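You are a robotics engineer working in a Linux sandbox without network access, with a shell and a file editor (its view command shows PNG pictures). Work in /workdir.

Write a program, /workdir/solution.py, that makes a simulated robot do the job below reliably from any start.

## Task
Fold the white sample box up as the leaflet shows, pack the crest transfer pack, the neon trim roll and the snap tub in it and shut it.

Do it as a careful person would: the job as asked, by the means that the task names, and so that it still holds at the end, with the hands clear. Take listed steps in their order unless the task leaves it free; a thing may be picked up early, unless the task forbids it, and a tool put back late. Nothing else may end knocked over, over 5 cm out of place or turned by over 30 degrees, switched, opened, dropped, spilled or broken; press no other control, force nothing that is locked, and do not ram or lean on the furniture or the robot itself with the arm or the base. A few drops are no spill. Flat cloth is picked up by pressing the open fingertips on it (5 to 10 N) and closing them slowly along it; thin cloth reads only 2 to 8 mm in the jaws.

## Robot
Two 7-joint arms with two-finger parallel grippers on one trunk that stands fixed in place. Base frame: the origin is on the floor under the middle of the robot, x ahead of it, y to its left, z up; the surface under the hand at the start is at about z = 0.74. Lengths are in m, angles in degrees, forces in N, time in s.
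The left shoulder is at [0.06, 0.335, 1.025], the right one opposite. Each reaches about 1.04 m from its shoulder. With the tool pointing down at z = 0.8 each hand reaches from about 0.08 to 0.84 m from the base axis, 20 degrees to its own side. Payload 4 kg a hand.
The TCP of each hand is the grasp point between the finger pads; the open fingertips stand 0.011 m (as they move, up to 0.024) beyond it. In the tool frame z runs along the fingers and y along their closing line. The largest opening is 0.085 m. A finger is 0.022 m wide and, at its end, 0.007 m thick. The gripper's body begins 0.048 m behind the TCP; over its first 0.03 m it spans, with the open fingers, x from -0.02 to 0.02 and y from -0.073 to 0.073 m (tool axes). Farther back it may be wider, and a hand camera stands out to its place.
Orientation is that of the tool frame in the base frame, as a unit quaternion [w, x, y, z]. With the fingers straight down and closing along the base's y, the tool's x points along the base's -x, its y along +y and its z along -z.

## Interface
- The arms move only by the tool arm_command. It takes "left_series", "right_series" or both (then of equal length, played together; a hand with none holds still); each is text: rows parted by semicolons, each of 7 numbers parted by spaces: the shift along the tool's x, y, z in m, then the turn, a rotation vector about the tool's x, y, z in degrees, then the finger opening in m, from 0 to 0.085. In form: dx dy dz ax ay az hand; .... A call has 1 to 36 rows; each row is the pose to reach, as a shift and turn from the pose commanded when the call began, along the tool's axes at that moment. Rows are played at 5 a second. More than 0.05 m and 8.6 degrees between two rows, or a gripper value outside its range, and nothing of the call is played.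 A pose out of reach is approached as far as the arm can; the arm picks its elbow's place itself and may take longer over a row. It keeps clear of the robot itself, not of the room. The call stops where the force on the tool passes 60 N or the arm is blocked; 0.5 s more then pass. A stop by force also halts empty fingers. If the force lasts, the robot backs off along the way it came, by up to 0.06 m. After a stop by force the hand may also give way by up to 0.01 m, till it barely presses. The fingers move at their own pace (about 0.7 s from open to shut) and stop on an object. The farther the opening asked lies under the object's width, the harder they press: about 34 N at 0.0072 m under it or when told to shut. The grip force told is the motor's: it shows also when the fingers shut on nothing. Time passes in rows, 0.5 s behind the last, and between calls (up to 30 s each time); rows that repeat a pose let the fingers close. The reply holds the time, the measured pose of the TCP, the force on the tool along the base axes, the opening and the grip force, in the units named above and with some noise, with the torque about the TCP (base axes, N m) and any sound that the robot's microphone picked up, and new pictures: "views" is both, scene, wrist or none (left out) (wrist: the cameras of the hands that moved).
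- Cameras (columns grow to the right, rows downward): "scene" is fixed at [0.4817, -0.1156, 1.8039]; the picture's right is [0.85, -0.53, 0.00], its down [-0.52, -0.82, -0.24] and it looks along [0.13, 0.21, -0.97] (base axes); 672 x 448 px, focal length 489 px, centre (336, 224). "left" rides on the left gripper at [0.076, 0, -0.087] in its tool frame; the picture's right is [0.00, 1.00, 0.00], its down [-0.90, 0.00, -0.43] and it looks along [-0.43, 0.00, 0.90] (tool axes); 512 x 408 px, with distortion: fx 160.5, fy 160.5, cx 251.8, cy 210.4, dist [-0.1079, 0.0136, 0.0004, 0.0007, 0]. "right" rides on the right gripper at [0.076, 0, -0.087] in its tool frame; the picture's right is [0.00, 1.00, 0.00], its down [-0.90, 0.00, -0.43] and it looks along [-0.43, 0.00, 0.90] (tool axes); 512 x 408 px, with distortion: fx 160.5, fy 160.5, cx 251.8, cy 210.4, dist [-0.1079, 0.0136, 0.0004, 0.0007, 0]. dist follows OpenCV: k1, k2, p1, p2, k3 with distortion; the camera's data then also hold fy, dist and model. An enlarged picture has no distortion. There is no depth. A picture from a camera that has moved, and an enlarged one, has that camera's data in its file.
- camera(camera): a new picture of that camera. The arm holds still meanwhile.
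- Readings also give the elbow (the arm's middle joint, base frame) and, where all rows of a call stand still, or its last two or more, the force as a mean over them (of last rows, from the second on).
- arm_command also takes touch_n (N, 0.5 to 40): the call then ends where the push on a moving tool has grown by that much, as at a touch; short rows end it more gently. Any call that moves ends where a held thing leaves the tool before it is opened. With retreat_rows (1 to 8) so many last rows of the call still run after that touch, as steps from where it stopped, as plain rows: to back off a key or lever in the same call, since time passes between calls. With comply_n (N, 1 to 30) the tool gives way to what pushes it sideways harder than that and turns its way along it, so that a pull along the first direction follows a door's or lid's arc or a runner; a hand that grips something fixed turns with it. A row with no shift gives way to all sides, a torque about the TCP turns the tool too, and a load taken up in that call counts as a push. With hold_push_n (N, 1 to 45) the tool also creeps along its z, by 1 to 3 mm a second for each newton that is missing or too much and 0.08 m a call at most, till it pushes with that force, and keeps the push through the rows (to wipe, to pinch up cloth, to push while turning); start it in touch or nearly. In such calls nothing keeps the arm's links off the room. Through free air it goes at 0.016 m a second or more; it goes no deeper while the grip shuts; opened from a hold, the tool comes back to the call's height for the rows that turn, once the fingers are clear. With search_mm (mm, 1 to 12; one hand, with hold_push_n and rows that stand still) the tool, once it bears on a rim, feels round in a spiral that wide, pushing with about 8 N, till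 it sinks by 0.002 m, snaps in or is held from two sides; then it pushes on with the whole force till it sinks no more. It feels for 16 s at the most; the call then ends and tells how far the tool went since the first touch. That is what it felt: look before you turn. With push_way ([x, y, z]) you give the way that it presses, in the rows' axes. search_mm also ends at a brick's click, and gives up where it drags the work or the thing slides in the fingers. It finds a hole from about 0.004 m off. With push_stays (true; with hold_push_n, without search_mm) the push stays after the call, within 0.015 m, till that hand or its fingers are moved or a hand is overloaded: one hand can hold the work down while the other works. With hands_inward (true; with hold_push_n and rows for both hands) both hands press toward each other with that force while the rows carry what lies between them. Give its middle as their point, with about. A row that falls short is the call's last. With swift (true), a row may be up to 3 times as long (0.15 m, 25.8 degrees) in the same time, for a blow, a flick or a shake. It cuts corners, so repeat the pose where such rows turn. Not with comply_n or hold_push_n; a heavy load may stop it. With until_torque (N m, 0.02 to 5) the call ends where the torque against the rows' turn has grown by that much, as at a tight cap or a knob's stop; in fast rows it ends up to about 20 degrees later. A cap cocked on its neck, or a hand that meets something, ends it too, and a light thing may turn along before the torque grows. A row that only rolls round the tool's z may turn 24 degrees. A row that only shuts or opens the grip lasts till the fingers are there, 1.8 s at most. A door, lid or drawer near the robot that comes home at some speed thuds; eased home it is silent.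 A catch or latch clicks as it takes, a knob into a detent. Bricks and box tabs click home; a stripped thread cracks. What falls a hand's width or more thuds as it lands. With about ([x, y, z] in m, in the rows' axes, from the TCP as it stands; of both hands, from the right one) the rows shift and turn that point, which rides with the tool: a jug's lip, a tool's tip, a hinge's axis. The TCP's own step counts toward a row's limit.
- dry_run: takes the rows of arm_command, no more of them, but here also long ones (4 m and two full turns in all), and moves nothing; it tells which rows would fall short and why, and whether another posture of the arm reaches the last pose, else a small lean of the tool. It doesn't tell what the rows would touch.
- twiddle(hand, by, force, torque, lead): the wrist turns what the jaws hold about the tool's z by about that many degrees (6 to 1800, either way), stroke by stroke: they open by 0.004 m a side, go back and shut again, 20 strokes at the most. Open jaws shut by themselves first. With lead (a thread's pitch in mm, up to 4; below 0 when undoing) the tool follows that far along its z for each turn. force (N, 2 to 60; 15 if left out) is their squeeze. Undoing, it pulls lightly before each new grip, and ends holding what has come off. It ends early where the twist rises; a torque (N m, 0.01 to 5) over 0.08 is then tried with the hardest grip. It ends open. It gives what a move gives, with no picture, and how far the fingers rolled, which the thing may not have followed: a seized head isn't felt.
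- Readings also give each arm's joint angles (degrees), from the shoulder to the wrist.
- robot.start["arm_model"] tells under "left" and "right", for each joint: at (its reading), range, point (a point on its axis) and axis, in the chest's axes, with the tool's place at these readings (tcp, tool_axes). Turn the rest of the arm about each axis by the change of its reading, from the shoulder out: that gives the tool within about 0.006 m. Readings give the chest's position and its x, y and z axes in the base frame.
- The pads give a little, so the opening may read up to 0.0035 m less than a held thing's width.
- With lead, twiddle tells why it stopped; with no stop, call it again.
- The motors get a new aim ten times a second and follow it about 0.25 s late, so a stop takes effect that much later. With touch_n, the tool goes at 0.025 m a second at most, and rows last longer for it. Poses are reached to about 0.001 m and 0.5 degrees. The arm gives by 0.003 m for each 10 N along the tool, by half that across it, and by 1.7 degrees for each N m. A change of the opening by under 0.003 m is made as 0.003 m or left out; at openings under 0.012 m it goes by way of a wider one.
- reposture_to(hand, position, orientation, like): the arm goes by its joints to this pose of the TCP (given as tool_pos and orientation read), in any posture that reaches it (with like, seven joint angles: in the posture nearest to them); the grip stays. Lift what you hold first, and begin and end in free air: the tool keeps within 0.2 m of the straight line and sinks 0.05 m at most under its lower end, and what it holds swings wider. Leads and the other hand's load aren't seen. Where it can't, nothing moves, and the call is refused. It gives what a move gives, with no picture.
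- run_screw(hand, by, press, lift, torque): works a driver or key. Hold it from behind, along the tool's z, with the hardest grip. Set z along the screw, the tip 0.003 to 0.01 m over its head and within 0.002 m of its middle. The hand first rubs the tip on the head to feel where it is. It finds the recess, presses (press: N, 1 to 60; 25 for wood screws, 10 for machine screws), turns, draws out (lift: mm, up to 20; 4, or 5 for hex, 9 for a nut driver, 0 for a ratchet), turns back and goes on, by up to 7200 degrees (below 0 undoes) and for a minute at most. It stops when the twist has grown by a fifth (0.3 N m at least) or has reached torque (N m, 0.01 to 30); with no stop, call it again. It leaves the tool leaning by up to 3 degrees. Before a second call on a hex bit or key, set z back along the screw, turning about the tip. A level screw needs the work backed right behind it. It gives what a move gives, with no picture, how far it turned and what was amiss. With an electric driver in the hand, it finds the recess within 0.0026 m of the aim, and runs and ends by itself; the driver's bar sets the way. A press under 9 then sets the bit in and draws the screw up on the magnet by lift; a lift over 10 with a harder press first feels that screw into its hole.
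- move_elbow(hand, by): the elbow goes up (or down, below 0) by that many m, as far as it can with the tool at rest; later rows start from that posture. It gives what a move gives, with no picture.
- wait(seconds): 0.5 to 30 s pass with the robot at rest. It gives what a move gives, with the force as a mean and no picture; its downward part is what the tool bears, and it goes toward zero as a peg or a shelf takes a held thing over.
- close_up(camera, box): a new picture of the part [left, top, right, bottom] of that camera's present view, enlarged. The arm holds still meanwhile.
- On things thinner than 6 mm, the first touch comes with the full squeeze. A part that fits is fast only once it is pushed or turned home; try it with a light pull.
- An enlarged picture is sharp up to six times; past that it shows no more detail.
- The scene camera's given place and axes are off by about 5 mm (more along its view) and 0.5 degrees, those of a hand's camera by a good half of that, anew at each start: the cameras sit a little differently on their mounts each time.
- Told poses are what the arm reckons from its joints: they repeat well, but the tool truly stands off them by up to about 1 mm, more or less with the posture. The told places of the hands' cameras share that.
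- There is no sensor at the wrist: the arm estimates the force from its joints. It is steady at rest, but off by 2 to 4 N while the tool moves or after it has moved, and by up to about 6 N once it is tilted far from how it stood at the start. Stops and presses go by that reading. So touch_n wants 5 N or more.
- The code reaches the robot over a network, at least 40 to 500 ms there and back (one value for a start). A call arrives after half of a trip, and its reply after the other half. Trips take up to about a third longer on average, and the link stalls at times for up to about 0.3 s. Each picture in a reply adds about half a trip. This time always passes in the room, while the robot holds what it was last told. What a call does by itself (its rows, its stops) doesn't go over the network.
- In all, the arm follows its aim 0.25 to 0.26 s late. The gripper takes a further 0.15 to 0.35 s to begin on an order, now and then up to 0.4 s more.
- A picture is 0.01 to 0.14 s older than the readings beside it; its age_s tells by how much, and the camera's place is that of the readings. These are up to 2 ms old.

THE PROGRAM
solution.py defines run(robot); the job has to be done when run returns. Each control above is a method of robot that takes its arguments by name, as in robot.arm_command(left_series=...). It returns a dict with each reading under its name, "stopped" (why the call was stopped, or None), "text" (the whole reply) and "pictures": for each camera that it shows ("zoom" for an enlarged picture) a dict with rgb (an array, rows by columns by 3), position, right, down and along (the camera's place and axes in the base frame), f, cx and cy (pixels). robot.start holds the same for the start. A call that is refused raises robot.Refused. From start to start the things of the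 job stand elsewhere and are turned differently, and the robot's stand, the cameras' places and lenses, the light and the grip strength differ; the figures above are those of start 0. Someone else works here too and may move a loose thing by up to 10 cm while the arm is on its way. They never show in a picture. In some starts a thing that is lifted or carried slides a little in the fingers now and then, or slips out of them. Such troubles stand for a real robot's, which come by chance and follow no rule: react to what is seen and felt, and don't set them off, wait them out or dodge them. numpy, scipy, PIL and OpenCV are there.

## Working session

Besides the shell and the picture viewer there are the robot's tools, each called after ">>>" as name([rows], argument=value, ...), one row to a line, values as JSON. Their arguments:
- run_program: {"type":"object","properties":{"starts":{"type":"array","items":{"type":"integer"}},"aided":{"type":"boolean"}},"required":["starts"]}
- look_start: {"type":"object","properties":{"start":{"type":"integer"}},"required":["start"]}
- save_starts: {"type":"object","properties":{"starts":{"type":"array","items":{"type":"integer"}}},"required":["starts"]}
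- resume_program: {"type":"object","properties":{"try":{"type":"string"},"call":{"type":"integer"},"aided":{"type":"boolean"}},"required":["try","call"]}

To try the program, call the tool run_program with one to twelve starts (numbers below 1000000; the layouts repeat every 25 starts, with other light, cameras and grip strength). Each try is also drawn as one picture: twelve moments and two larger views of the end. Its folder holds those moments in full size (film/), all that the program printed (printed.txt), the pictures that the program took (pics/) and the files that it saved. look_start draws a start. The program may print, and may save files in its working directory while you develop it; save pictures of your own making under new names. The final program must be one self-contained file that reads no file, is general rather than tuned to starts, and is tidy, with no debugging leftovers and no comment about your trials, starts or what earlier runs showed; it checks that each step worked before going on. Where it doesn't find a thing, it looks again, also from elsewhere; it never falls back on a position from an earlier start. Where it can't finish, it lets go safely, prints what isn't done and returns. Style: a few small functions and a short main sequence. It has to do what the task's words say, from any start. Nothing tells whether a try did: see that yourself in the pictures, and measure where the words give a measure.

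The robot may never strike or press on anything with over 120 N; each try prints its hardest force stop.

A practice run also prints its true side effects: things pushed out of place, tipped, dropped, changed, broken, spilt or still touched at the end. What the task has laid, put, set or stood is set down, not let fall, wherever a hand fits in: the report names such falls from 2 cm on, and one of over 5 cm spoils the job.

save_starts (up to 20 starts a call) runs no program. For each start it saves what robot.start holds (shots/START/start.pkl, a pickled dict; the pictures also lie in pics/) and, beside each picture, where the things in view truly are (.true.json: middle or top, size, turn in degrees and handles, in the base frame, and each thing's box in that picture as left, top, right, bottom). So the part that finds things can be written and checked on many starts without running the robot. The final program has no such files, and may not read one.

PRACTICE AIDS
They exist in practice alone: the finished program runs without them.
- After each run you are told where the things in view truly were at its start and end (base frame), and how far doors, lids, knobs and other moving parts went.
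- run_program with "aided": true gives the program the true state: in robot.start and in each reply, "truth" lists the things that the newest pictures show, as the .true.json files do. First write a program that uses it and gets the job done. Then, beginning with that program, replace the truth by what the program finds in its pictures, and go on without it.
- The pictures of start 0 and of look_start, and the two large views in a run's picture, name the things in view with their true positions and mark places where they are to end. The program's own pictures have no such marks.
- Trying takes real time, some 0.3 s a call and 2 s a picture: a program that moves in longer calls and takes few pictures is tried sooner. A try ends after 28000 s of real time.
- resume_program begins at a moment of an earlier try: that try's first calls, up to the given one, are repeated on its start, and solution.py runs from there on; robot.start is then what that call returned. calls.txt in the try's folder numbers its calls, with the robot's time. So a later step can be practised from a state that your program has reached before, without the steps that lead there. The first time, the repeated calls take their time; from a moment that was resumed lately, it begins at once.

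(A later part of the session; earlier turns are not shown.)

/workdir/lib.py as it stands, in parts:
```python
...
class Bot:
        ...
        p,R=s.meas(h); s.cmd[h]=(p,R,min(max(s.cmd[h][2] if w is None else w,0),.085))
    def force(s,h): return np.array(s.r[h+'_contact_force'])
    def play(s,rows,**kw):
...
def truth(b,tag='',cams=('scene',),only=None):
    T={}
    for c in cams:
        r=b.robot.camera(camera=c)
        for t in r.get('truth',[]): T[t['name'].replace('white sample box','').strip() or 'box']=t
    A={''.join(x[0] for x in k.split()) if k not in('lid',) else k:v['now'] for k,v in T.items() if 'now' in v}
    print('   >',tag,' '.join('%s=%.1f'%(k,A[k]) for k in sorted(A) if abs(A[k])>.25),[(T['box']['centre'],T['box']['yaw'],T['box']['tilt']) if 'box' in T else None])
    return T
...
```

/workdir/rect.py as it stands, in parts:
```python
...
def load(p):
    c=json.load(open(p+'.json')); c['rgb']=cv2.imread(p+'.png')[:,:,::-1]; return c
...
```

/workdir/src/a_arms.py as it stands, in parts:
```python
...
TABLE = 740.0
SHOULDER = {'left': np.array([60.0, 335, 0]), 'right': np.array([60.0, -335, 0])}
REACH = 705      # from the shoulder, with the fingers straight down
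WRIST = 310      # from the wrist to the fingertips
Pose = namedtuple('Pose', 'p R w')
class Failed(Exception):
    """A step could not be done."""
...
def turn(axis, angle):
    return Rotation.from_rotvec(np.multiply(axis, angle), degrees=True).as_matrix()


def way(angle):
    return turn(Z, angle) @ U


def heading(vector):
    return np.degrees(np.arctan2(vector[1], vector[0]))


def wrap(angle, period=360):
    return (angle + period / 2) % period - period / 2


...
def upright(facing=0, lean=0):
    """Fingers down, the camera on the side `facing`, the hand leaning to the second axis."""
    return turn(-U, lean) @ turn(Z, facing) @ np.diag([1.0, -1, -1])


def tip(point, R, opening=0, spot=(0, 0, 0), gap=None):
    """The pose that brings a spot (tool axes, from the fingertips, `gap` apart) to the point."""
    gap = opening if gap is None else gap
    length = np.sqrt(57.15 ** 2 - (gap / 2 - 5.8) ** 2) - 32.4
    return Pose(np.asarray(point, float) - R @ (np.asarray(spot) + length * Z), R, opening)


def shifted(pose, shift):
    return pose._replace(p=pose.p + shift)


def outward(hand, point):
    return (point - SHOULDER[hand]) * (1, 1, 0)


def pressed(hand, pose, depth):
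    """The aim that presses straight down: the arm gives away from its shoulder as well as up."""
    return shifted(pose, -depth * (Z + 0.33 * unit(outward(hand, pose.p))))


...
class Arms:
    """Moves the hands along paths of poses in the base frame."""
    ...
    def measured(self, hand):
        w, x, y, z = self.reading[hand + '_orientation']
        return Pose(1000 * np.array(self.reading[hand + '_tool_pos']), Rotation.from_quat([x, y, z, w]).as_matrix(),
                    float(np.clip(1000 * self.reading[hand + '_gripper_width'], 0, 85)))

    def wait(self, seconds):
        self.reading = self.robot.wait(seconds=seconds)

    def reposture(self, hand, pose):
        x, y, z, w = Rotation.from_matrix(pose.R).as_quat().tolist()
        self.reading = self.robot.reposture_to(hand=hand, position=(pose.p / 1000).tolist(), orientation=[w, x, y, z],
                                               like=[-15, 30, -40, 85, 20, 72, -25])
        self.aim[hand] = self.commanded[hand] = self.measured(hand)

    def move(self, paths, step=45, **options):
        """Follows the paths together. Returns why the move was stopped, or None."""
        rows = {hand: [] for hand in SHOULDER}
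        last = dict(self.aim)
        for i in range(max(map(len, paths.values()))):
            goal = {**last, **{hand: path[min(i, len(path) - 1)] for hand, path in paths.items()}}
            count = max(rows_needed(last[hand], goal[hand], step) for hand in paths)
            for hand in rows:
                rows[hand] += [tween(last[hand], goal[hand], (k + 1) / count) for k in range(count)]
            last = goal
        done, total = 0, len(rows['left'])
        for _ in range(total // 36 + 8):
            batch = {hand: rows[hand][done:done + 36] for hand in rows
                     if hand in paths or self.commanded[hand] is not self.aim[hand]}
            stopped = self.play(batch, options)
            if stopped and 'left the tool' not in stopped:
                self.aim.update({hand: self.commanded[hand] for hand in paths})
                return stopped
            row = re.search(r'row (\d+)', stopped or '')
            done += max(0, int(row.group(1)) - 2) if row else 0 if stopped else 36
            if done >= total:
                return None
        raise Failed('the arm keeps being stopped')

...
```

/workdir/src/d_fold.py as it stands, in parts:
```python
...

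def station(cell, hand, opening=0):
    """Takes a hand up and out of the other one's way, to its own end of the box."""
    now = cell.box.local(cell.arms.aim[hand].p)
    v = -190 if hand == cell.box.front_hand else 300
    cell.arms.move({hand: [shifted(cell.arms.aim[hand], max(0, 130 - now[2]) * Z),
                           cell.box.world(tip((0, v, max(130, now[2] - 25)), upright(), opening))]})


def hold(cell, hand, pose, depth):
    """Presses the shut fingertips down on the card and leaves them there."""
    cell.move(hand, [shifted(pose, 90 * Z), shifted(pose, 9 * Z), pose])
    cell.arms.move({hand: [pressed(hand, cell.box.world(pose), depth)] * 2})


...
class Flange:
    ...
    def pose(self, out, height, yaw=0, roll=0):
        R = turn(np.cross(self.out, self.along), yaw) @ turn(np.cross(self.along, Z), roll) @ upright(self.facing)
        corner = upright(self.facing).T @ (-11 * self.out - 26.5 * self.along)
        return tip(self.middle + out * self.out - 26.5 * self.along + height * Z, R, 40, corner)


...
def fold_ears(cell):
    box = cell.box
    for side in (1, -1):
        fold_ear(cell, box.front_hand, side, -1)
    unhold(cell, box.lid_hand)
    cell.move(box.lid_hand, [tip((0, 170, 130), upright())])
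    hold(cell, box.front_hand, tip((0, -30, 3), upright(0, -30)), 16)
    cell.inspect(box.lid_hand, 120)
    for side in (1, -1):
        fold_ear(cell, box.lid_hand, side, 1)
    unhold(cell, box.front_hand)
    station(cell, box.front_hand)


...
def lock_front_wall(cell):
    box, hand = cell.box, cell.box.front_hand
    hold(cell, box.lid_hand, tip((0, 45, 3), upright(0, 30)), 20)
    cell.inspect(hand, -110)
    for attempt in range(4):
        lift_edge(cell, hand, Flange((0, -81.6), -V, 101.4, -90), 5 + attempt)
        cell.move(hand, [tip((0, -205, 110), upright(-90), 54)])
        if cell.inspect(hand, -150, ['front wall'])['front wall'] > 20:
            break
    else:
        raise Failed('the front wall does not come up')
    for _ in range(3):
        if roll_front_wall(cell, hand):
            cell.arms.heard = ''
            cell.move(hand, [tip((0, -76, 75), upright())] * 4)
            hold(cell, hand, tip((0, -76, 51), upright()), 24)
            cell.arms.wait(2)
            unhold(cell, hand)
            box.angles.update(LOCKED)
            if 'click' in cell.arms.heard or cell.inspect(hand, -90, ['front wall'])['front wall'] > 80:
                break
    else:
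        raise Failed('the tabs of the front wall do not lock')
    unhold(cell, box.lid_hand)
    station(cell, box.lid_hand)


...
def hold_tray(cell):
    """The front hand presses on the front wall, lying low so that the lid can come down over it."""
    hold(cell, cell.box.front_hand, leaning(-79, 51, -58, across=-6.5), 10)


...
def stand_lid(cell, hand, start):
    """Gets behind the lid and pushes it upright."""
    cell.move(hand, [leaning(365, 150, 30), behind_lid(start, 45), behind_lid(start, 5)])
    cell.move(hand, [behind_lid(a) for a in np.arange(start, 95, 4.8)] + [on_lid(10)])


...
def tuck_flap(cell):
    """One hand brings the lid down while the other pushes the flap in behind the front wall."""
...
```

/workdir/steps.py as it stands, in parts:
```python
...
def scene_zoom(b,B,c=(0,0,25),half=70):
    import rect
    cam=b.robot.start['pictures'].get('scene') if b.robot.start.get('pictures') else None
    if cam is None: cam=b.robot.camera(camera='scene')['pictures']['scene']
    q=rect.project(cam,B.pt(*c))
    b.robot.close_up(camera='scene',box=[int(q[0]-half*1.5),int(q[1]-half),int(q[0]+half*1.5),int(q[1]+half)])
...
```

```bash
cd /workdir/src; cat > b_box.py <<'E'


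# ---------------------------------------------------------------- the box

# A panel hangs on its parent by a hinge and lies `out` from it in the flat blank. Its free edges are
# lines of (u, v) points, with the card on their left.
Panel = namedtuple('Panel', 'parent hinge out edges')


def mirrored(lines):
    return [[(-u, v) for u, v in line[::-1]] for line in lines]


def blank_panels():
    def both(*lines):
        return list(lines) + mirrored(lines)
    panels = {
        'front wall': Panel(None, -81.6, -V, []),
        'wall top': Panel('front wall', 129.6, -V, []),
        'inner wall': Panel('wall top', 136.5, -V, both([(81.5, -183), (84, -142)], [(66, -183), (81.5, -183)],
                                                        [(33, -186), (62, -186)], [(0, -183), (29, -183)])),
        'back wall': Panel(None, 81.6, V, []),
        'lid': Panel('back wall', 129.6, V, []),
        'flap': Panel('lid', 282.6, V, both([(77, 286), (65.5, 322), (0, 322)])),
    }
    panels['front wall'] = panels['front wall']._replace(hinge=81.6)
    for name, out, flip in (('far', U, list), ('near', -U, mirrored)):
        panels[name + ' side'] = Panel(None, 86.5, out, flip([[(135, -76), (135, 76)]]))
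        panels[name + ' front ear'] = Panel(name + ' side', 78.2, -V,
                                            flip([[(92, -138.5), (123, -138.5), (133, -118), (133, -82)]]))
        panels[name + ' back ear'] = Panel(name + ' side', 78.2, V,
                                           flip([[(133, 82), (133, 113), (123, 133.5), (92, 133.5)]]))
        panels[name + ' wing'] = Panel('lid', 82, out, flip([[(122.5, 180), (122.5, 260), (86, 274.5)]]))
    return panels


PANELS = blank_panels()
LOCKED = {'front wall': 89.5, 'wall top': 86, 'inner wall': 93, 'far side': 89, 'near side': 89,
          'far front ear': 90, 'near front ear': 90}


class Box:
    """Where the box stands and how far each of its creases is folded."""

    def __init__(self, origin, yaw, sign):
        self.origin, self.yaw, self.sign = np.array([*origin[:2], TABLE]), yaw, sign
        self.front_hand, self.lid_hand = ('right', 'left')[::sign]
        self.angles = dict.fromkeys(PANELS, 0.0)

    @property
    def axes(self):
        return turn(Z, self.yaw) * (1, self.sign, 1)

    def point(self, local):
        return self.origin + np.asarray(local) @ self.axes.T

    def local(self, point):
        return (point - self.origin) @ self.axes

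    def world(self, pose):
        return Pose(self.point(pose.p), self.axes @ pose.R * (1, self.sign, 1), pose.w)

    def placing(self, name, angles=None):
        """The turn and shift that take a panel from the flat blank to where it is now."""
        if name is None:
            return np.eye(3), np.zeros(3)
        angles = angles or self.angles
        panel = PANELS[name]
        R, hinge = turn(np.cross(panel.out, Z), angles[name]), panel.hinge * panel.out + 1.5 * Z
        parent, shift = self.placing(panel.parent, angles)
        return parent @ R, parent @ (hinge - R @ hinge) + shift

    def headroom(self):
        """A height at which the fingertips pass over the box."""
        R, shift = self.placing('lid')
        return max(130, (R @ (282.6 * V) + shift)[2] + 85)
E
python3 - <<'E'
import re
p='/workdir/src/b_box.py'; s=open(p).read()
s=s.replace("Panel(None, -81.6, -V, [])","Panel(None, 81.6, -V, [])").replace("    panels['front wall'] = panels['front wall']._replace(hinge=81.6)\n","")
open(p,'w').write(s)
p='/workdir/src/a_arms.py'; s=open(p).read()
s=s.replace("def move(self, paths, step=45, **options):\n        \"\"\"Follows the paths together. Returns why the move was stopped, or None.\"\"\"",
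"def move(self, paths, step=45, carrying=False, **options):\n        \"\"\"Follows the paths together. Returns why the move was stopped, or None.\n\n        Card that slides off the fingers stops the arm like a lost load; then the move goes on.\n        \"\"\"")
s=s.replace("if stopped and 'left the tool' not in stopped:","if stopped and (carrying or 'left the tool' not in stopped):")
open(p,'w').write(s)
p='/workdir/src/d_fold.py'; s=open(p).read()
a=s.index("def station"); b=s.index("def hold(cell")
s=s[:a]+s[b:]
s=s.replace("station(cell, box.front_hand)","cell.stand_by(box.front_hand)").replace("station(cell, box.lid_hand)","cell.stand_by(box.lid_hand)")
open(p,'w').write(s)
E
cat > c_vision.py <<'E'
E
cat > c2_cell.py <<'E'


# ---------------------------------------------------------------- the work place

class Cell:
    """The arms, their cameras and what is known of the things on the table."""

    def __init__(self, robot):
        self.arms = Arms(robot)
        self.mounts = {hand: np.zeros(6) for hand in SHOULDER}
        self.box = None
        self.table_edge = None
        self.places = {}

    def move(self, hand, path, **options):
        """Follows a path given in the box frame."""
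        if self.arms.move({hand: [self.box.world(pose) for pose in path]}, **options):
            raise Failed(f'the {hand} hand was stopped: {self.arms.reading["stopped"]}')

    def move_both(self, front, back, **options):
        paths = {self.box.front_hand: front, self.box.lid_hand: back}
        if self.arms.move({hand: [self.box.world(pose) for pose in paths[hand]] for hand in paths}, **options):
            raise Failed(f'the hands were stopped: {self.arms.reading["stopped"]}')

    def travel(self, hand, goal):
        """Goes up, across and down to a pose in the base frame."""
        height = TABLE + 25 + (self.box.headroom() if self.box else 130)
        now = self.arms.aim[hand]
        up, over = (shifted(pose, max(0, height - pose.p[2]) * Z) for pose in (now, goal))
        self.arms.move({hand: [up, over, goal, goal]})

    def stand_by(self, hand):
        """Takes a hand out of the other one's way, to its own end of the box."""
        v = -260 if hand == self.box.front_hand else 365
        self.travel(hand, self.box.world(tip((0, v, 150), upright())))

    def view(self, hand):
        self.arms.reading = self.arms.robot.camera(camera=hand)
        return View(self.arms.reading, hand, self.mounts[hand])

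    def inspect(self, hand, v, names=()):
        """Looks down on the box, updates its place and measures the named creases."""
        aim = self.arms.aim[hand]
        facing = 90 * round(heading(aim.R[:, 0] @ self.box.axes) / 90)
        self.move(hand, [tip((-30, v, 130), upright(facing), aim.w)] * 3)
        observe_box(self.box, self.view(hand), names)
        return self.box.angles
E
cat > e_items.py <<'E'


# ---------------------------------------------------------------- the three things

Grasp = namedtuple('Grasp', 'hand R width lean')
GRIP_HEIGHT = 7


def nearer_hand(point):
    return 'left' if point[1] > 0 else 'right'


def lean_back(facing, lean):
    return turn(way(facing + 90), -lean) @ upright(facing)


def survey(cell, hand, x, y):
    """Looks over one side of the table and notes the things seen there."""
    cell.travel(hand, tip((x, np.sign(SHOULDER[hand][1]) * y, TABLE + 240), lean_back(0, 25)))
    view = cell.view(hand)
    for thing in THINGS:
        place = find_thing(view, thing)
        if place:
            cell.places[thing] = place
    return view


def search(cell, thing):
    """Looks for a thing from several places, first on the side where it was."""
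    last = cell.places.pop(thing, None)
    first = nearer_hand(last.p) if last else 'left'
    for hand in sorted(SHOULDER, key=lambda h: h != first):
        for x, y in ((600, 300), (680, 420), (540, 130), (700, 150)):
            survey(cell, hand, x, y)
            if thing in cell.places:
                return cell.stand_by(hand)
        cell.stand_by(hand)
    raise Failed(f'the {thing.name} is not to be seen')


def plan_grasp(thing, place):
    """Across the narrow side and upright if the arm reaches; else leaning back about the closing line."""
    hand = nearer_hand(place.p)
    out = outward(hand, place.p)
    ways = [(place.yaw, thing.width), (place.yaw + 90, thing.length)]
    if thing.width == thing.length:
        ways = [(heading(out), thing.width)]
    for (facing, width), lean in product(ways, range(0, 36, 5)):
        facing = heading(out) + wrap(facing - heading(out), 180)
        if np.linalg.norm(out - WRIST * np.sin(np.radians(lean)) * way(facing)) < REACH:
            return Grasp(hand, lean_back(facing, lean), width, lean)
    raise Failed(f'the {thing.name} is out of reach')


def jaws(grasp, point, height, spare):
    """The fingers round a thing that stands at the point, lifted by `height`, `spare` wider than it."""
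    low = GRIP_HEIGHT + 11 * np.sin(np.radians(grasp.lean))
    return tip(point + (low + height) * Z, grasp.R, min(85, grasp.width + spare), gap=grasp.width)


def close_in(cell, thing):
    """Brings a hand over a thing and looks again, until the thing is where the hand expects it."""
    for _ in range(6):
        if thing not in cell.places:
            search(cell, thing)
        place = cell.places[thing]
        grasp = plan_grasp(thing, place)
        hover = jaws(grasp, place.p, thing.height + 25, 28)
        if np.linalg.norm(hover.p - cell.arms.aim[grasp.hand].p) < 60:
            cell.arms.move({grasp.hand: [hover] * 3})
        else:
            cell.travel(grasp.hand, hover)
        seen = find_thing(cell.view(grasp.hand), thing)
        if seen is None:
            search(cell, thing)
            continue
        cell.places[thing] = seen
        if np.linalg.norm(seen.p - place.p) < 3 and abs(wrap(seen.yaw - place.yaw, 180)) < 3:
            return grasp
    raise Failed(f'the {thing.name} does not keep still')


def holding(cell, hand):
    return cell.arms.reading[hand + '_grip_force'] > 5


def pick(cell, thing):
    """Takes hold of a thing. Returns the grasp, or None with the hand open above the place."""
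    grasp = close_in(cell, thing)
    hand, point = grasp.hand, cell.places[thing].p
    cell.arms.move({hand: [jaws(grasp, point, thing.height + 8, 28)]})
    if not cell.arms.move({hand: [jaws(grasp, point, 0, 28)]}, touch_n=8):
        cell.arms.move({hand: [jaws(grasp, point, 0, -4)] * 6})
        if holding(cell, hand):
            return grasp
    let_go(cell, hand, 85)
    return None


def let_go(cell, hand, opening):
    here = cell.arms.aim[hand]._replace(w=min(85, opening))
    cell.arms.move({hand: [here] * 5 + [shifted(here, 60 * Z)]}, step=20)


def deliver(cell, thing, grasp, route, R, height):
    """Carries the held thing along the route at that height and sets it down at its end."""
    hand, start, end = grasp.hand, cell.places[thing].p, route[-1]
    turned = grasp._replace(R=R)
    path = [jaws(grasp, start, height, -4)]
    path += [jaws(turned, point, height + TABLE - point[2], -4) for point in route]
    path += [jaws(turned, end, 14, -4)]
    lost = cell.arms.move({hand: path}, step=30, carrying=True) or not holding(cell, hand)
    if not lost:
        cell.arms.move({hand: [jaws(turned, end, -1, -4)]}, step=3, carrying=True, touch_n=6)
    let_go(cell, hand, grasp.width + 7)
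    cell.places[thing] = Place(cell.arms.aim[hand].p * (1, 1, 0) + TABLE * Z, heading(cell.arms.aim[hand].R[:, 0]))
    return not lost


def in_the_way(box, thing, point):
    """Whether a thing stands where the blank will lie or the hands will work."""
    u, v, _ = box.local(point)
    radius = thing.width / 2 if thing.width == thing.length else np.hypot(thing.width, thing.length) / 2
    return any(abs(u) < half + radius and low - radius < v < high + radius
               for half, low, high in ((185, -150, 290), (95, -235, 375)))


def parking_place(cell, thing, boxes):
    """The nearest free place within easy reach."""
    here = cell.places[thing].p
    others = [place.p for other, place in cell.places.items() if other != thing]
    spots = [np.array([x, y, TABLE]) for x in np.arange(cell.table_edge + 80, 740, 15) for y in range(-470, 471, 15)]
    spots = [p for p in spots if np.linalg.norm(outward(nearer_hand(here), p)) < REACH - 25
             and not any(in_the_way(box, thing, p) for box in boxes)
             and all(np.linalg.norm(p - other) > 105 for other in others)]
    if not spots:
        raise Failed(f'there is no room to put the {thing.name} aside')
    return min(spots, key=lambda p: np.linalg.norm(p - here))


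def park(cell, thing, grasp, boxes):
    deliver(cell, thing, grasp, [parking_place(cell, thing, boxes)], grasp.R, 36)


def clear_space(cell, goal):
    """Puts aside whatever stands where the box is to be folded."""
    for thing in THINGS:
        for _ in range(4):
            if thing not in cell.places:
                search(cell, thing)
            if not in_the_way(goal, thing, cell.places[thing].p):
                break
            grasp = pick(cell, thing)
            if grasp:
                park(cell, thing, grasp, [cell.box, goal])
                cell.stand_by(close_in(cell, thing).hand)
        else:
            raise Failed(f'the {thing.name} could not be put aside')


def is_packed(box, thing, place):
    u, v, _ = box.local(place.p)
    return np.hypot(u - thing.spot[0], v - thing.spot[1]) < 9


def pack(cell, thing):
    box = cell.box
    for _ in range(6):
        grasp = pick(cell, thing)
        if grasp and (grasp.lean or grasp.width != thing.width):
            park(cell, thing, grasp, [box])
        elif grasp:
            behind = box.local(cell.places[thing].p)[1] > 60
            route = [(155, 340, 0), (152, 95, 0), (115, 50, 0)] * bool(behind) + [(*thing.spot, 3)]
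            R = box.world(tip(Z, upright(-90))).R
            arrived = deliver(cell, thing, grasp, box.point(route), R, 58)
            seen = find_thing(cell.view(grasp.hand), thing, 3)
            cell.stand_by(grasp.hand)
            if arrived and seen and is_packed(box, thing, seen):
                cell.places[thing] = seen
                return
            search(cell, thing)
    raise Failed(f'the {thing.name} could not be packed')
E
cat > f_main.py <<'E'


# ---------------------------------------------------------------- the whole job

def survey_table(cell):
    for hand, shoulder in SHOULDER.items():
        cell.arms.reposture(hand, Pose(np.array([500, 0.9 * shoulder[1], TABLE + 260]), upright(), 85))
    views = [survey(cell, hand, 600, 240) for hand in SHOULDER]
    cell.box = find_blank(views)
    cell.table_edge = find_table_edge(views)


def calibrate(cell):
    """Looks at the blank with each hand turned three ways, to learn how its camera sits."""
    for hand in SHOULDER:
        cell.stand_by(hand)
    for hand, v in ((cell.box.front_hand, -40), (cell.box.lid_hand, 130)):
        point = cell.box.point((0, v, 150))
        point[0] = min(point[0], 620)
        views = []
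        for facing in (-90, 0, 90):
            cell.arms.move({hand: [tip(point, upright(facing))] * 4})
            views.append(cell.view(hand))
        cell.mounts[hand] = fit_mount(cell.box, views)
        cell.stand_by(hand)


def folding_place(cell):
    """Square to the table's edge, the near side overhanging, where the fewest things are in the way."""
    sign = cell.box.sign
    boxes = [Box((cell.table_edge + 95, -sign * y), 0, sign) for y in (55, 65, 45, 75, 35, 80, 30)]
    return min(boxes, key=lambda box: sum(in_the_way(box, thing, at.p) for thing, at in cell.places.items()))


def drag_blank(cell, goal):
    """Both hands press on the blank and pull it along; it lags, so they go a little too far."""
    box = cell.box

    def fingers(share, height):
        at = Box(box.origin + share * (goal.origin - box.origin), box.yaw * (1 - share), box.sign)
        poses = {}
        for hand, spot in ((box.front_hand, (15, -105, 0)), (box.lid_hand, (15, 225, 0))):
            R = lean_back(heading(outward(hand, box.point(spot))), 20)
            poses[hand] = pressed(hand, tip(at.point(spot) + max(height, 3) * Z, R, spot=(-11, 0, 0)), max(0, 3 - height))
        return poses

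    def follow(stages, **options):
        cell.arms.move({hand: [fingers(*stage)[hand] for stage in stages] for hand in SHOULDER}, **options)
    follow([(0, 110), (0, 12)])
    follow([(0, -6)], step=6)
    follow([(share, -6) for share in np.linspace(0, 1.2, 7)[1:]], step=15)
    follow([(1.2, 10), (1.2, 110)])


def place_blank(cell):
    goal = folding_place(cell)
    clear_space(cell, goal)
    for _ in range(6):
        cell.inspect(cell.box.front_hand, -60)
        du, dv, _ = cell.box.origin - goal.origin
        if abs(du) < 6 and abs(dv) < 10 and abs(cell.box.yaw) < 2.5:
            return cell.stand_by(cell.box.front_hand)
        drag_blank(cell, goal)
        cell.box.origin, cell.box.yaw = goal.origin, goal.yaw
    raise Failed('the blank could not be brought within reach')


def pack_all(cell):
    for hand in SHOULDER:
        cell.stand_by(hand)
    for thing in THINGS:
        pack(cell, thing)


def shut_lid(cell):
    box = cell.box
    for _ in range(3):
        cell.inspect(box.front_hand, -40, ['back wall', 'lid'])
        hold_tray(cell)
        stand_lid(cell, box.lid_hand, 36)
        tuck_flap(cell)
        cell.stand_by(box.lid_hand)
        cell.arms.wait(5)
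        angles = cell.inspect(box.front_hand, -60, ['lid'])
        if angles['lid'] > 84:
            return
    raise Failed('the lid does not stay shut')


def withdraw(cell):
    for hand in SHOULDER:
        cell.stand_by(hand)


STEPS = [survey_table, calibrate, place_blank, fold_sides, fold_ears, lock_front_wall, fold_lid_edges, raise_lid,
         pack_all, shut_lid, withdraw]
E
cat > c_vision.py <<'E'


Thing = namedtuple('Thing', 'name width length height spot')
Place = namedtuple('Place', 'p yaw')
THINGS = [Thing('crest transfer pack', 52, 78, 22, (-39, 0)), Thing('neon trim roll', 54, 54, 25, (35, -24)),
          Thing('snap tub', 48, 48, 30, (37, 35))]
E
cd /workdir; cat > build.sh <<'E'
#!/bin/bash
cd /workdir; cat src/a_arms.py src/b_box.py src/c_vision.py src/c2_cell.py src/d_fold.py src/e_items.py src/f_main.py > prog.py; python3 -c "import prog"
E
chmod +x build.sh; ./build.sh
cat > dev.py <<'E'
"""Aided harness: truth instead of vision, with logging."""
import sys,pickle,glob,traceback,numpy as np
import prog as P
from prog import *
np.set_printoptions(precision=1,suppress=True,linewidth=170)
LOG=[]; S={}
def tdict(r): return {t['name'].replace('white sample box','').strip() or 'box':t for t in r.get('truth',[])}
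def tangles(T,sign):
    m={'left':'near','right':'far'} if sign>0 else {'left':'far','right':'near'}
    A={}
    for k,t in T.items():
        if 'now' in t:
            w=k.replace('lid wing','wing').replace('lid flap','flap').split(); w[0]=m.get(w[0],w[0]); A[' '.join(w)]=t['now']
    return A
def short(A): return ' '.join('%s=%.0f'%(k if k in('lid','flap') else ''.join(x[0] for x in k.split()) + ('g' if 'wing' in k else ''),A[k]) for k in P.PANELS if k in A and abs(A[k])>.5)
def tbox(T):
    t=T['box']; c=1000*np.array(t['centre']); yaw=t['yaw']; sign=1 if abs(wrap(yaw))<90 else -1
    return c,wrap(yaw,180),sign
class View:
    def __init__(s,r,hand,mount):
        s.T=tdict(r); s.hand=hand
        if 'box' not in s.T or True:
            s.T={**tdict(S['cell'].arms.robot.camera(camera='scene')),**s.T}
        c=S['cell']; LOG.append(dict(stage=S['stage'],hand=hand,time=r['time'],pic=r['pictures'][hand],T=s.T,aims=dict(c.arms.aim),meas={h:c.arms.measured(h) for h in SHOULDER},names=None,prior=pickle.loads(pickle.dumps(c.box))))
def observe_box(box,view,names):
    LOG[-1]['names']=list(names)
    c,yaw,sign=tbox(view.T); box.origin=np.array([c[0],c[1],TABLE]); box.yaw=yaw
    A=tangles(view.T,sign); box.angles.update(A)
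    print('   seen t=%.0f'%LOG[-1]['time'],list(names),c[:2],yaw,short(A))
def find_blank(views):
    return Box(*tbox(views[0].T))
def find_thing(view,thing,floor=0):
    t=view.T.get(thing.name)
    if t is None: return None
    c=1000*np.array(t['centre']); print('   thing',thing.name,c,t['yaw'],t['tilt'])
    return Place(np.array([c[0],c[1],TABLE+floor]),t['yaw']+90 if thing.width!=thing.length else 0)
def patch():
    P.View=View; P.observe_box=observe_box; P.find_blank=find_blank; P.find_thing=find_thing
    P.find_table_edge=lambda v:455.; P.fit_mount=lambda b,v:np.zeros(6)
def trace():
    play=Arms.play
    def logged(s,rows,options):
        want={h:r[-1] for h,r in rows.items()}
        st=play(s,rows,options)
        o=[]
        for h in SHOULDER:
            m=s.measured(h); e=m.p-s.aim[h].p; F=np.array(s.reading[h+'_contact_force'])
            if np.linalg.norm(e)>3 or np.linalg.norm(F)>7 or S.get('verbose'): o.append('%s e%s F%s w%.1f'%(h[0],e,F,m.w))
        heard=[l for l in s.reading['text'].split('\n') if l.startswith('heard')]
        fr=[f.name for f in traceback.extract_stack() if f.filename.endswith('prog.py') and f.name not in('move','play','travel')][-1:]
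        open('trace.txt','a').write('t=%.1f %s %s %s %s\n'%(s.reading['time'],fr,' | '.join(o),st or '',heard or ''))
        if st or heard: print('   t=%.1f'%s.reading['time'],fr,(st or '')[:70],heard or '')
        return st
    Arms.play=logged
def save(cell,name):
    r=cell.arms.robot; cell.arms.robot=None; rd=cell.arms.reading; cell.arms.reading={k:v for k,v in rd.items() if k!='pictures'}
    pickle.dump(cell,open('state_%s.pkl'%name,'wb')); cell.arms.robot=r; cell.arms.reading=rd
def run_steps(robot,src=None,first=None,last=None):
    names=[f.__name__ for f in P.STEPS]
    if src:
        cell=pickle.load(open(glob.glob('/workdir/runs/%s*/state_%s.pkl'%(src,first))[0],'rb')); cell.arms.robot=robot; cell.arms.reading=robot.start
    else: cell=Cell(robot)
    S['cell']=cell
    try:
        for f in P.STEPS[names.index(first) if first else 0:names.index(last)+1 if last else None]:
            S['stage']=f.__name__; print('==',f.__name__,'t=%.1f'%cell.arms.reading['time']); save(cell,f.__name__)
            f(cell)
        print('DONE t=%.0f'%cell.arms.reading['time'])
    except Exception: traceback.print_exc(limit=-3,file=sys.stdout)
    finally: pickle.dump(LOG,open('log.pkl','wb'))
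    return cell
E
cat > solution.py <<'E'
import sys; sys.path.insert(0,'/workdir')
import dev
def run(robot):
    dev.patch(); dev.trace(); dev.run_steps(robot)
E
python3 -c "import solution"
```

```text
(no output)
```

>>> run_program(starts=[0], aided=true)

```text
start 0: the program ran to its end; ended at 22 s after 5 calls; force stops 0; side effects: none; picture: runs/028_start0/film.png
truly, at the start (base frame, m): white sample box middle [0.612, -0.028, 0.741], turned -17.0 degrees; crest transfer pack middle [0.583, 0.423, 0.751], turned 141.0 degrees; white sample box inside top [0.613, -0.026, 0.743], turned -17.0 degrees; neon trim roll middle [0.572, -0.278, 0.752], turned 64.0 degrees; snap tub middle [0.714, -0.339, 0.755], turned -26.0 degrees; white sample box left back ear middle [0.537, 0.105, 0.741], turned to 0.0 degrees (shut 90.0, open 0.0); white sample box left lid wing middle [0.576, 0.202, 0.741], turned to 0.0 degrees (shut 90.0, open 0.0); white sample box back wall middle [0.643, 0.074, 0.741], turned to -0.0 degrees (shut 90.0, open 0.0); white sample box lid middle [0.671, 0.17, 0.741], turned to 0.0 degrees (shut 90.0, open 0.0); white sample box left side middle [0.506, 0.004, 0.741], turned to 0.0 degrees (shut 90.0, open 0.0); white sample box inner wall middle [0.566, -0.181, 0.741], turned to 0.0 degrees (shut 90.0, open 0.0); white sample box wall top middle [0.574, -0.155, 0.741], turned to -0.0 degrees (shut 90.0, open 0.0); white sample box front wall middle [0.582, -0.129, 0.741], turned to -0.0 degrees (shut 90.0, open 0.0); white sample box left front ear middle [0.475, -0.099, 0.741], turned to -0.0 degrees (shut 90.0, open 0.0); white sample box lid flap middle [0.699, 0.262, 0.741], turned to 0.0 degrees (shut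 90.0, open 0.0); white sample box right lid wing middle [0.769, 0.144, 0.741], turned to 0.0 degrees (shut 90.0, open 0.0)
truly, at the end (base frame, m): white sample box middle [0.612, -0.028, 0.741], turned -17.0 degrees; crest transfer pack middle [0.583, 0.423, 0.751], turned 141.0 degrees; white sample box inside top [0.613, -0.026, 0.743], turned -17.0 degrees; neon trim roll middle [0.572, -0.278, 0.752], turned 64.0 degrees; snap tub middle [0.714, -0.339, 0.755], turned -26.0 degrees; white sample box left lid wing middle [0.576, 0.202, 0.741], turned to 0.0 degrees (shut 90.0, open 0.0); white sample box lid middle [0.671, 0.17, 0.741], turned to 0.0 degrees (shut 90.0, open 0.0); white sample box lid flap middle [0.699, 0.262, 0.741], turned to 0.0 degrees (shut 90.0, open 0.0); white sample box inner wall middle [0.566, -0.181, 0.741], turned to 0.0 degrees (shut 90.0, open 0.0); white sample box left back ear middle [0.537, 0.105, 0.741], turned to 0.0 degrees (shut 90.0, open 0.0); white sample box wall top middle [0.574, -0.155, 0.741], turned to -0.0 degrees (shut 90.0, open 0.0); white sample box back wall middle [0.643, 0.074, 0.741], turned to -0.0 degrees (shut 90.0, open 0.0); white sample box front wall middle [0.582, -0.129, 0.741], turned to -0.0 degrees (shut 90.0, open 0.0); white sample box left front ear middle [0.475, -0.099, 0.741], turned to -0.0 degrees (shut 90.0, open 0.0); white sample box right lid wing middle [0.769, 0.144, 0.741], turned to 0.0 degrees (shut 90.0, open 0.0); white sample box right front ear middle [0.687, -0.162, 0.741], turned to -0.0 degrees (shut 90.0, open 0.0)
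truly, parts that move: white sample box left back ear turns from 90 (shut) to 0 (open) degrees: 0 at the start, 0 to 0 on the way, 0 at the end; white sample box left lid wing turns from 90 (shut) to 0 (open) degrees: 0 at the start, 0 to 0 on the way, 0 at the end; white sample box back wall turns from 90 (shut) to 0 (open) degrees: -0 at the start, -0 to -0 on the way, -0 at the end; white sample box lid turns from 90 (shut) to 0 (open) degrees: 0 at the start, 0 to 0 on the way, 0 at the end; white sample box left side turns from 90 (shut) to 0 (open) degrees: 0 at the start, 0 to 0 on the way, 0 at the end; white sample box inner wall turns from 90 (shut) to 0 (open) degrees: 0 at the start, 0 to 0 on the way, 0 at the end; white sample box wall top turns from 90 (shut) to 0 (open) degrees: -0 at the start, -0 to -0 on the way, -0 at the end; white sample box front wall turns from 90 (shut) to 0 (open) degrees: -0 at the start, -0 to -0 on the way, -0 at the end
== survey_table t=0.0
Traceback (most recent call last):
  File "/workdir/prog.py", line 557, in survey
    view = cell.view(hand)
  File "/workdir/prog.py", line 273, in view
    return View(self.arms.reading, hand, self.mounts[hand])
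  File "/workdir/dev.py", line 24, in __init__
    c=S['cell']; LOG.append(dict(stage=S['stage'],hand=hand,time=r['time'],pic=r['pictures'][hand],T=s.T,aims=dict(c.arms.aim),meas={h:c.arms.measured(h) for h in SHOULDER},names=None,prior=pickle.loads(pickle.dumps(c.box))))
                                                                 ~^^^^^^^^
KeyError: 'time'
```

```bash
cd /workdir; python3 - <<'E'
p='src/c2_cell.py'; s=open(p).read()
s=s.replace("""        self.arms.reading = self.arms.robot.camera(camera=hand)
        return View(self.arms.reading, hand, self.mounts[hand])""","""        return View(self.arms.robot.camera(camera=hand), hand, self.mounts[hand])""")
open(p,'w').write(s)
p='dev.py'; s=open(p).read()
s=s.replace("time=r['time'],pic","time=c.arms.reading['time'],pic")
open(p,'w').write(s)
E
./build.sh
```

```text
(no output)
```

>>> run_program(starts=[0], aided=true)

```text
start 0: the program ran to its end; ended at 415 s after 164 calls; force stops 0; side effects: sample box is still touched; sample box back is still touched; picture: runs/029_start0/film.png
truly, at the start (base frame, m): white sample box middle [0.612, -0.028, 0.741], turned -17.0 degrees; crest transfer pack middle [0.583, 0.423, 0.751], turned 141.0 degrees; white sample box inside top [0.613, -0.026, 0.743], turned -17.0 degrees; neon trim roll middle [0.572, -0.278, 0.752], turned 64.0 degrees; snap tub middle [0.714, -0.339, 0.755], turned -26.0 degrees; white sample box left back ear middle [0.537, 0.105, 0.741], turned to 0.0 degrees (shut 90.0, open 0.0); white sample box left lid wing middle [0.576, 0.202, 0.741], turned to 0.0 degrees (shut 90.0, open 0.0); white sample box back wall middle [0.643, 0.074, 0.741], turned to -0.0 degrees (shut 90.0, open 0.0);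 white sample box lid middle [0.671, 0.17, 0.741], turned to 0.0 degrees (shut 90.0, open 0.0); white sample box left side middle [0.506, 0.004, 0.741], turned to 0.0 degrees (shut 90.0, open 0.0); white sample box inner wall middle [0.566, -0.181, 0.741], turned to 0.0 degrees (shut 90.0, open 0.0); white sample box wall top middle [0.574, -0.155, 0.741], turned to -0.0 degrees (shut 90.0, open 0.0); white sample box front wall middle [0.582, -0.129, 0.741], turned to -0.0 degrees (shut 90.0, open 0.0); white sample box left front ear middle [0.475, -0.099, 0.741], turned to -0.0 degrees (shut 90.0, open 0.0); white sample box lid flap middle [0.699, 0.262, 0.741], turned to 0.0 degrees (shut 90.0, open 0.0); white sample box right lid wing middle [0.769, 0.144, 0.741], turned to 0.0 degrees (shut 90.0, open 0.0)
truly, at the end (base frame, m): white sample box middle [0.552, -0.09, 0.743], turned 0.0 degrees; crest transfer pack middle [0.583, 0.423, 0.751], turned 141.0 degrees; white sample box inside top [0.552, -0.089, 0.744], turned 0.0 degrees; neon trim roll middle [0.566, -0.321, 0.752], turned 64.0 degrees; snap tub middle [0.714, -0.339, 0.755], turned -26.0 degrees; white sample box back wall middle [0.552, 0.015, 0.741], turned to 0.8 degrees (shut 90.0, open 0.0); white sample box right back ear middle [0.614, -0.011, 0.768], turned to 88.9 degrees (shut 90.0, open 0.0); white sample box left back ear middle [0.492, -0.012, 0.766], turned to 89.4 degrees (shut 90.0, open 0.0); white sample box inner wall middle [0.553, -0.189, 0.793], turned to 68.4 degrees (shut 90.0, open 0.0); white sample box lid middle [0.552, 0.116, 0.741], turned to -0.1 degrees (shut 90.0, open 0.0); white sample box right side middle [0.641, -0.09, 0.767], turned to 85.0 degrees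 (shut 90.0, open 0.0); white sample box left side middle [0.465, -0.09, 0.767], turned to 88.1 degrees (shut 90.0, open 0.0); white sample box left front ear middle [0.494, -0.169, 0.769], turned to 89.3 degrees (shut 90.0, open 0.0); white sample box wall top middle [0.553, -0.209, 0.778], turned to 41.5 degrees (shut 90.0, open 0.0); white sample box front wall middle [0.553, -0.19, 0.759], turned to 39.9 degrees (shut 90.0, open 0.0); white sample box right front ear middle [0.612, -0.169, 0.77], turned to 89.1 degrees (shut 90.0, open 0.0)
truly, parts that move: white sample box left back ear turns from 90 (shut) to 0 (open) degrees: 0 at the start, -35.2 to 152.2 on the way, 89.4 at the end; white sample box left lid wing turns from 90 (shut) to 0 (open) degrees: 0 at the start, 0 to 0 on the way, 0 at the end; white sample box back wall turns from 90 (shut) to 0 (open) degrees: -0 at the start, -0 to 22.3 on the way, 0.8 at the end; white sample box lid turns from 90 (shut) to 0 (open) degrees: 0 at the start, -0.1 to 0 on the way, -0.1 at the end; white sample box left side turns from 90 (shut) to 0 (open) degrees: 0 at the start, -1.1 to 148.4 on the way, 88.1 at the end; white sample box inner wall turns from 90 (shut) to 0 (open) degrees: 0 at the start, 0 to 118.4 on the way, 68.4 at the end; white sample box wall top turns from 90 (shut) to 0 (open) degrees: -0 at the start, -0 to 97.4 on the way, 41.5 at the end; white sample box front wall turns from 90 (shut) to 0 (open) degrees: -0 at the start, -0 to 90.2 on the way, 39.9 at the end
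== survey_table t=0.0
   thing crest transfer pack [583. 423. 751.] 141.0 0
   thing neon trim roll [ 572. -278.  752.] 64.0 0
   thing snap tub [ 714. -339.  755.] -26.0 0
   thing crest transfer pack [583. 423. 751.] 141.0 0
   thing neon trim roll [ 572. -278.  752.] 64.0 0
   thing snap tub [ 714. -339.  755.] -26.0 0
== calibrate t=24.5
== place_blank t=72.5
   thing neon trim roll [ 572. -278.  752.] 64.0 0
   thing neon trim roll [ 566. -321.  752.] 64.0 0
   thing neon trim roll [ 566. -321.  752.] 64.0 0
   seen t=102 [] [612. -28.] -17.0 
   seen t=115 [] [554. -53.] -4.0 
   seen t=127 [] [551. -54.] -1.0 
== fold_sides t=131.3
   seen t=138 [] [551. -54.] -1.0 
   seen t=170 ['far side'] [549. -55.] -2.0 fs=84 ffe=-7 fbe=-7
   seen t=202 ['near side'] [552. -55.] -1.0 fs=84 ffe=-7 fbe=-7 ns=88 nfe=-16 nbe=-16
== fold_ears t=202.2
   seen t=221 ['far front ear'] [552. -55.] -1.0 fs=82 ffe=90 fbe=-7 ns=88 nfe=-16 nbe=-16
   seen t=240 ['near front ear'] [556. -52.] 1.0 wt=1 fs=82 ffe=90 fbe=-7 ns=83 nfe=93 nbe=-16
   seen t=251 [] [555. -52.] 1.0 wt=1 fs=82 ffe=90 fbe=-7 ns=83 nfe=93 nbe=-16
   seen t=271 ['far back ear'] [555. -52.] 1.0 wt=1 fs=81 ffe=90 fbe=90 ns=83 nfe=93 nbe=-16
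   seen t=290 ['near back ear'] [555. -52.] 1.0 wt=1 fs=81 ffe=90 fbe=90 ns=86 nfe=93 nbe=90
== lock_front_wall t=295.6
   seen t=302 [] [555. -52.] 1.0 wt=1 fs=81 ffe=90 fbe=89 ns=86 nfe=93 nbe=90
   seen t=325 ['front wall'] [555. -52.] 1.0 fw=28 wt=11 iw=1 fs=81 ffe=90 fbe=89 ns=86 nfe=93 nbe=90
   t=354.2 ['roll_front_wall'] stopped in row 9 (right hand): the held thing left the tool; the comma 
   seen t=413 ['front wall'] [552. -90.] 0.0 fw=40 wt=42 iw=68 bw=1 fs=85 ffe=89 fbe=89 ns=88 nfe=89 nbe=89
Traceback (most recent call last):
  File "/workdir/dev.py", line 67, in run_steps
    f(cell)
    ~^^^^^^
  File "/workdir/prog.py", line 435, in lock_front_wall
    raise Failed('the tabs of the front wall do not lock')
prog.Failed: the tabs of the front wall do not lock
```

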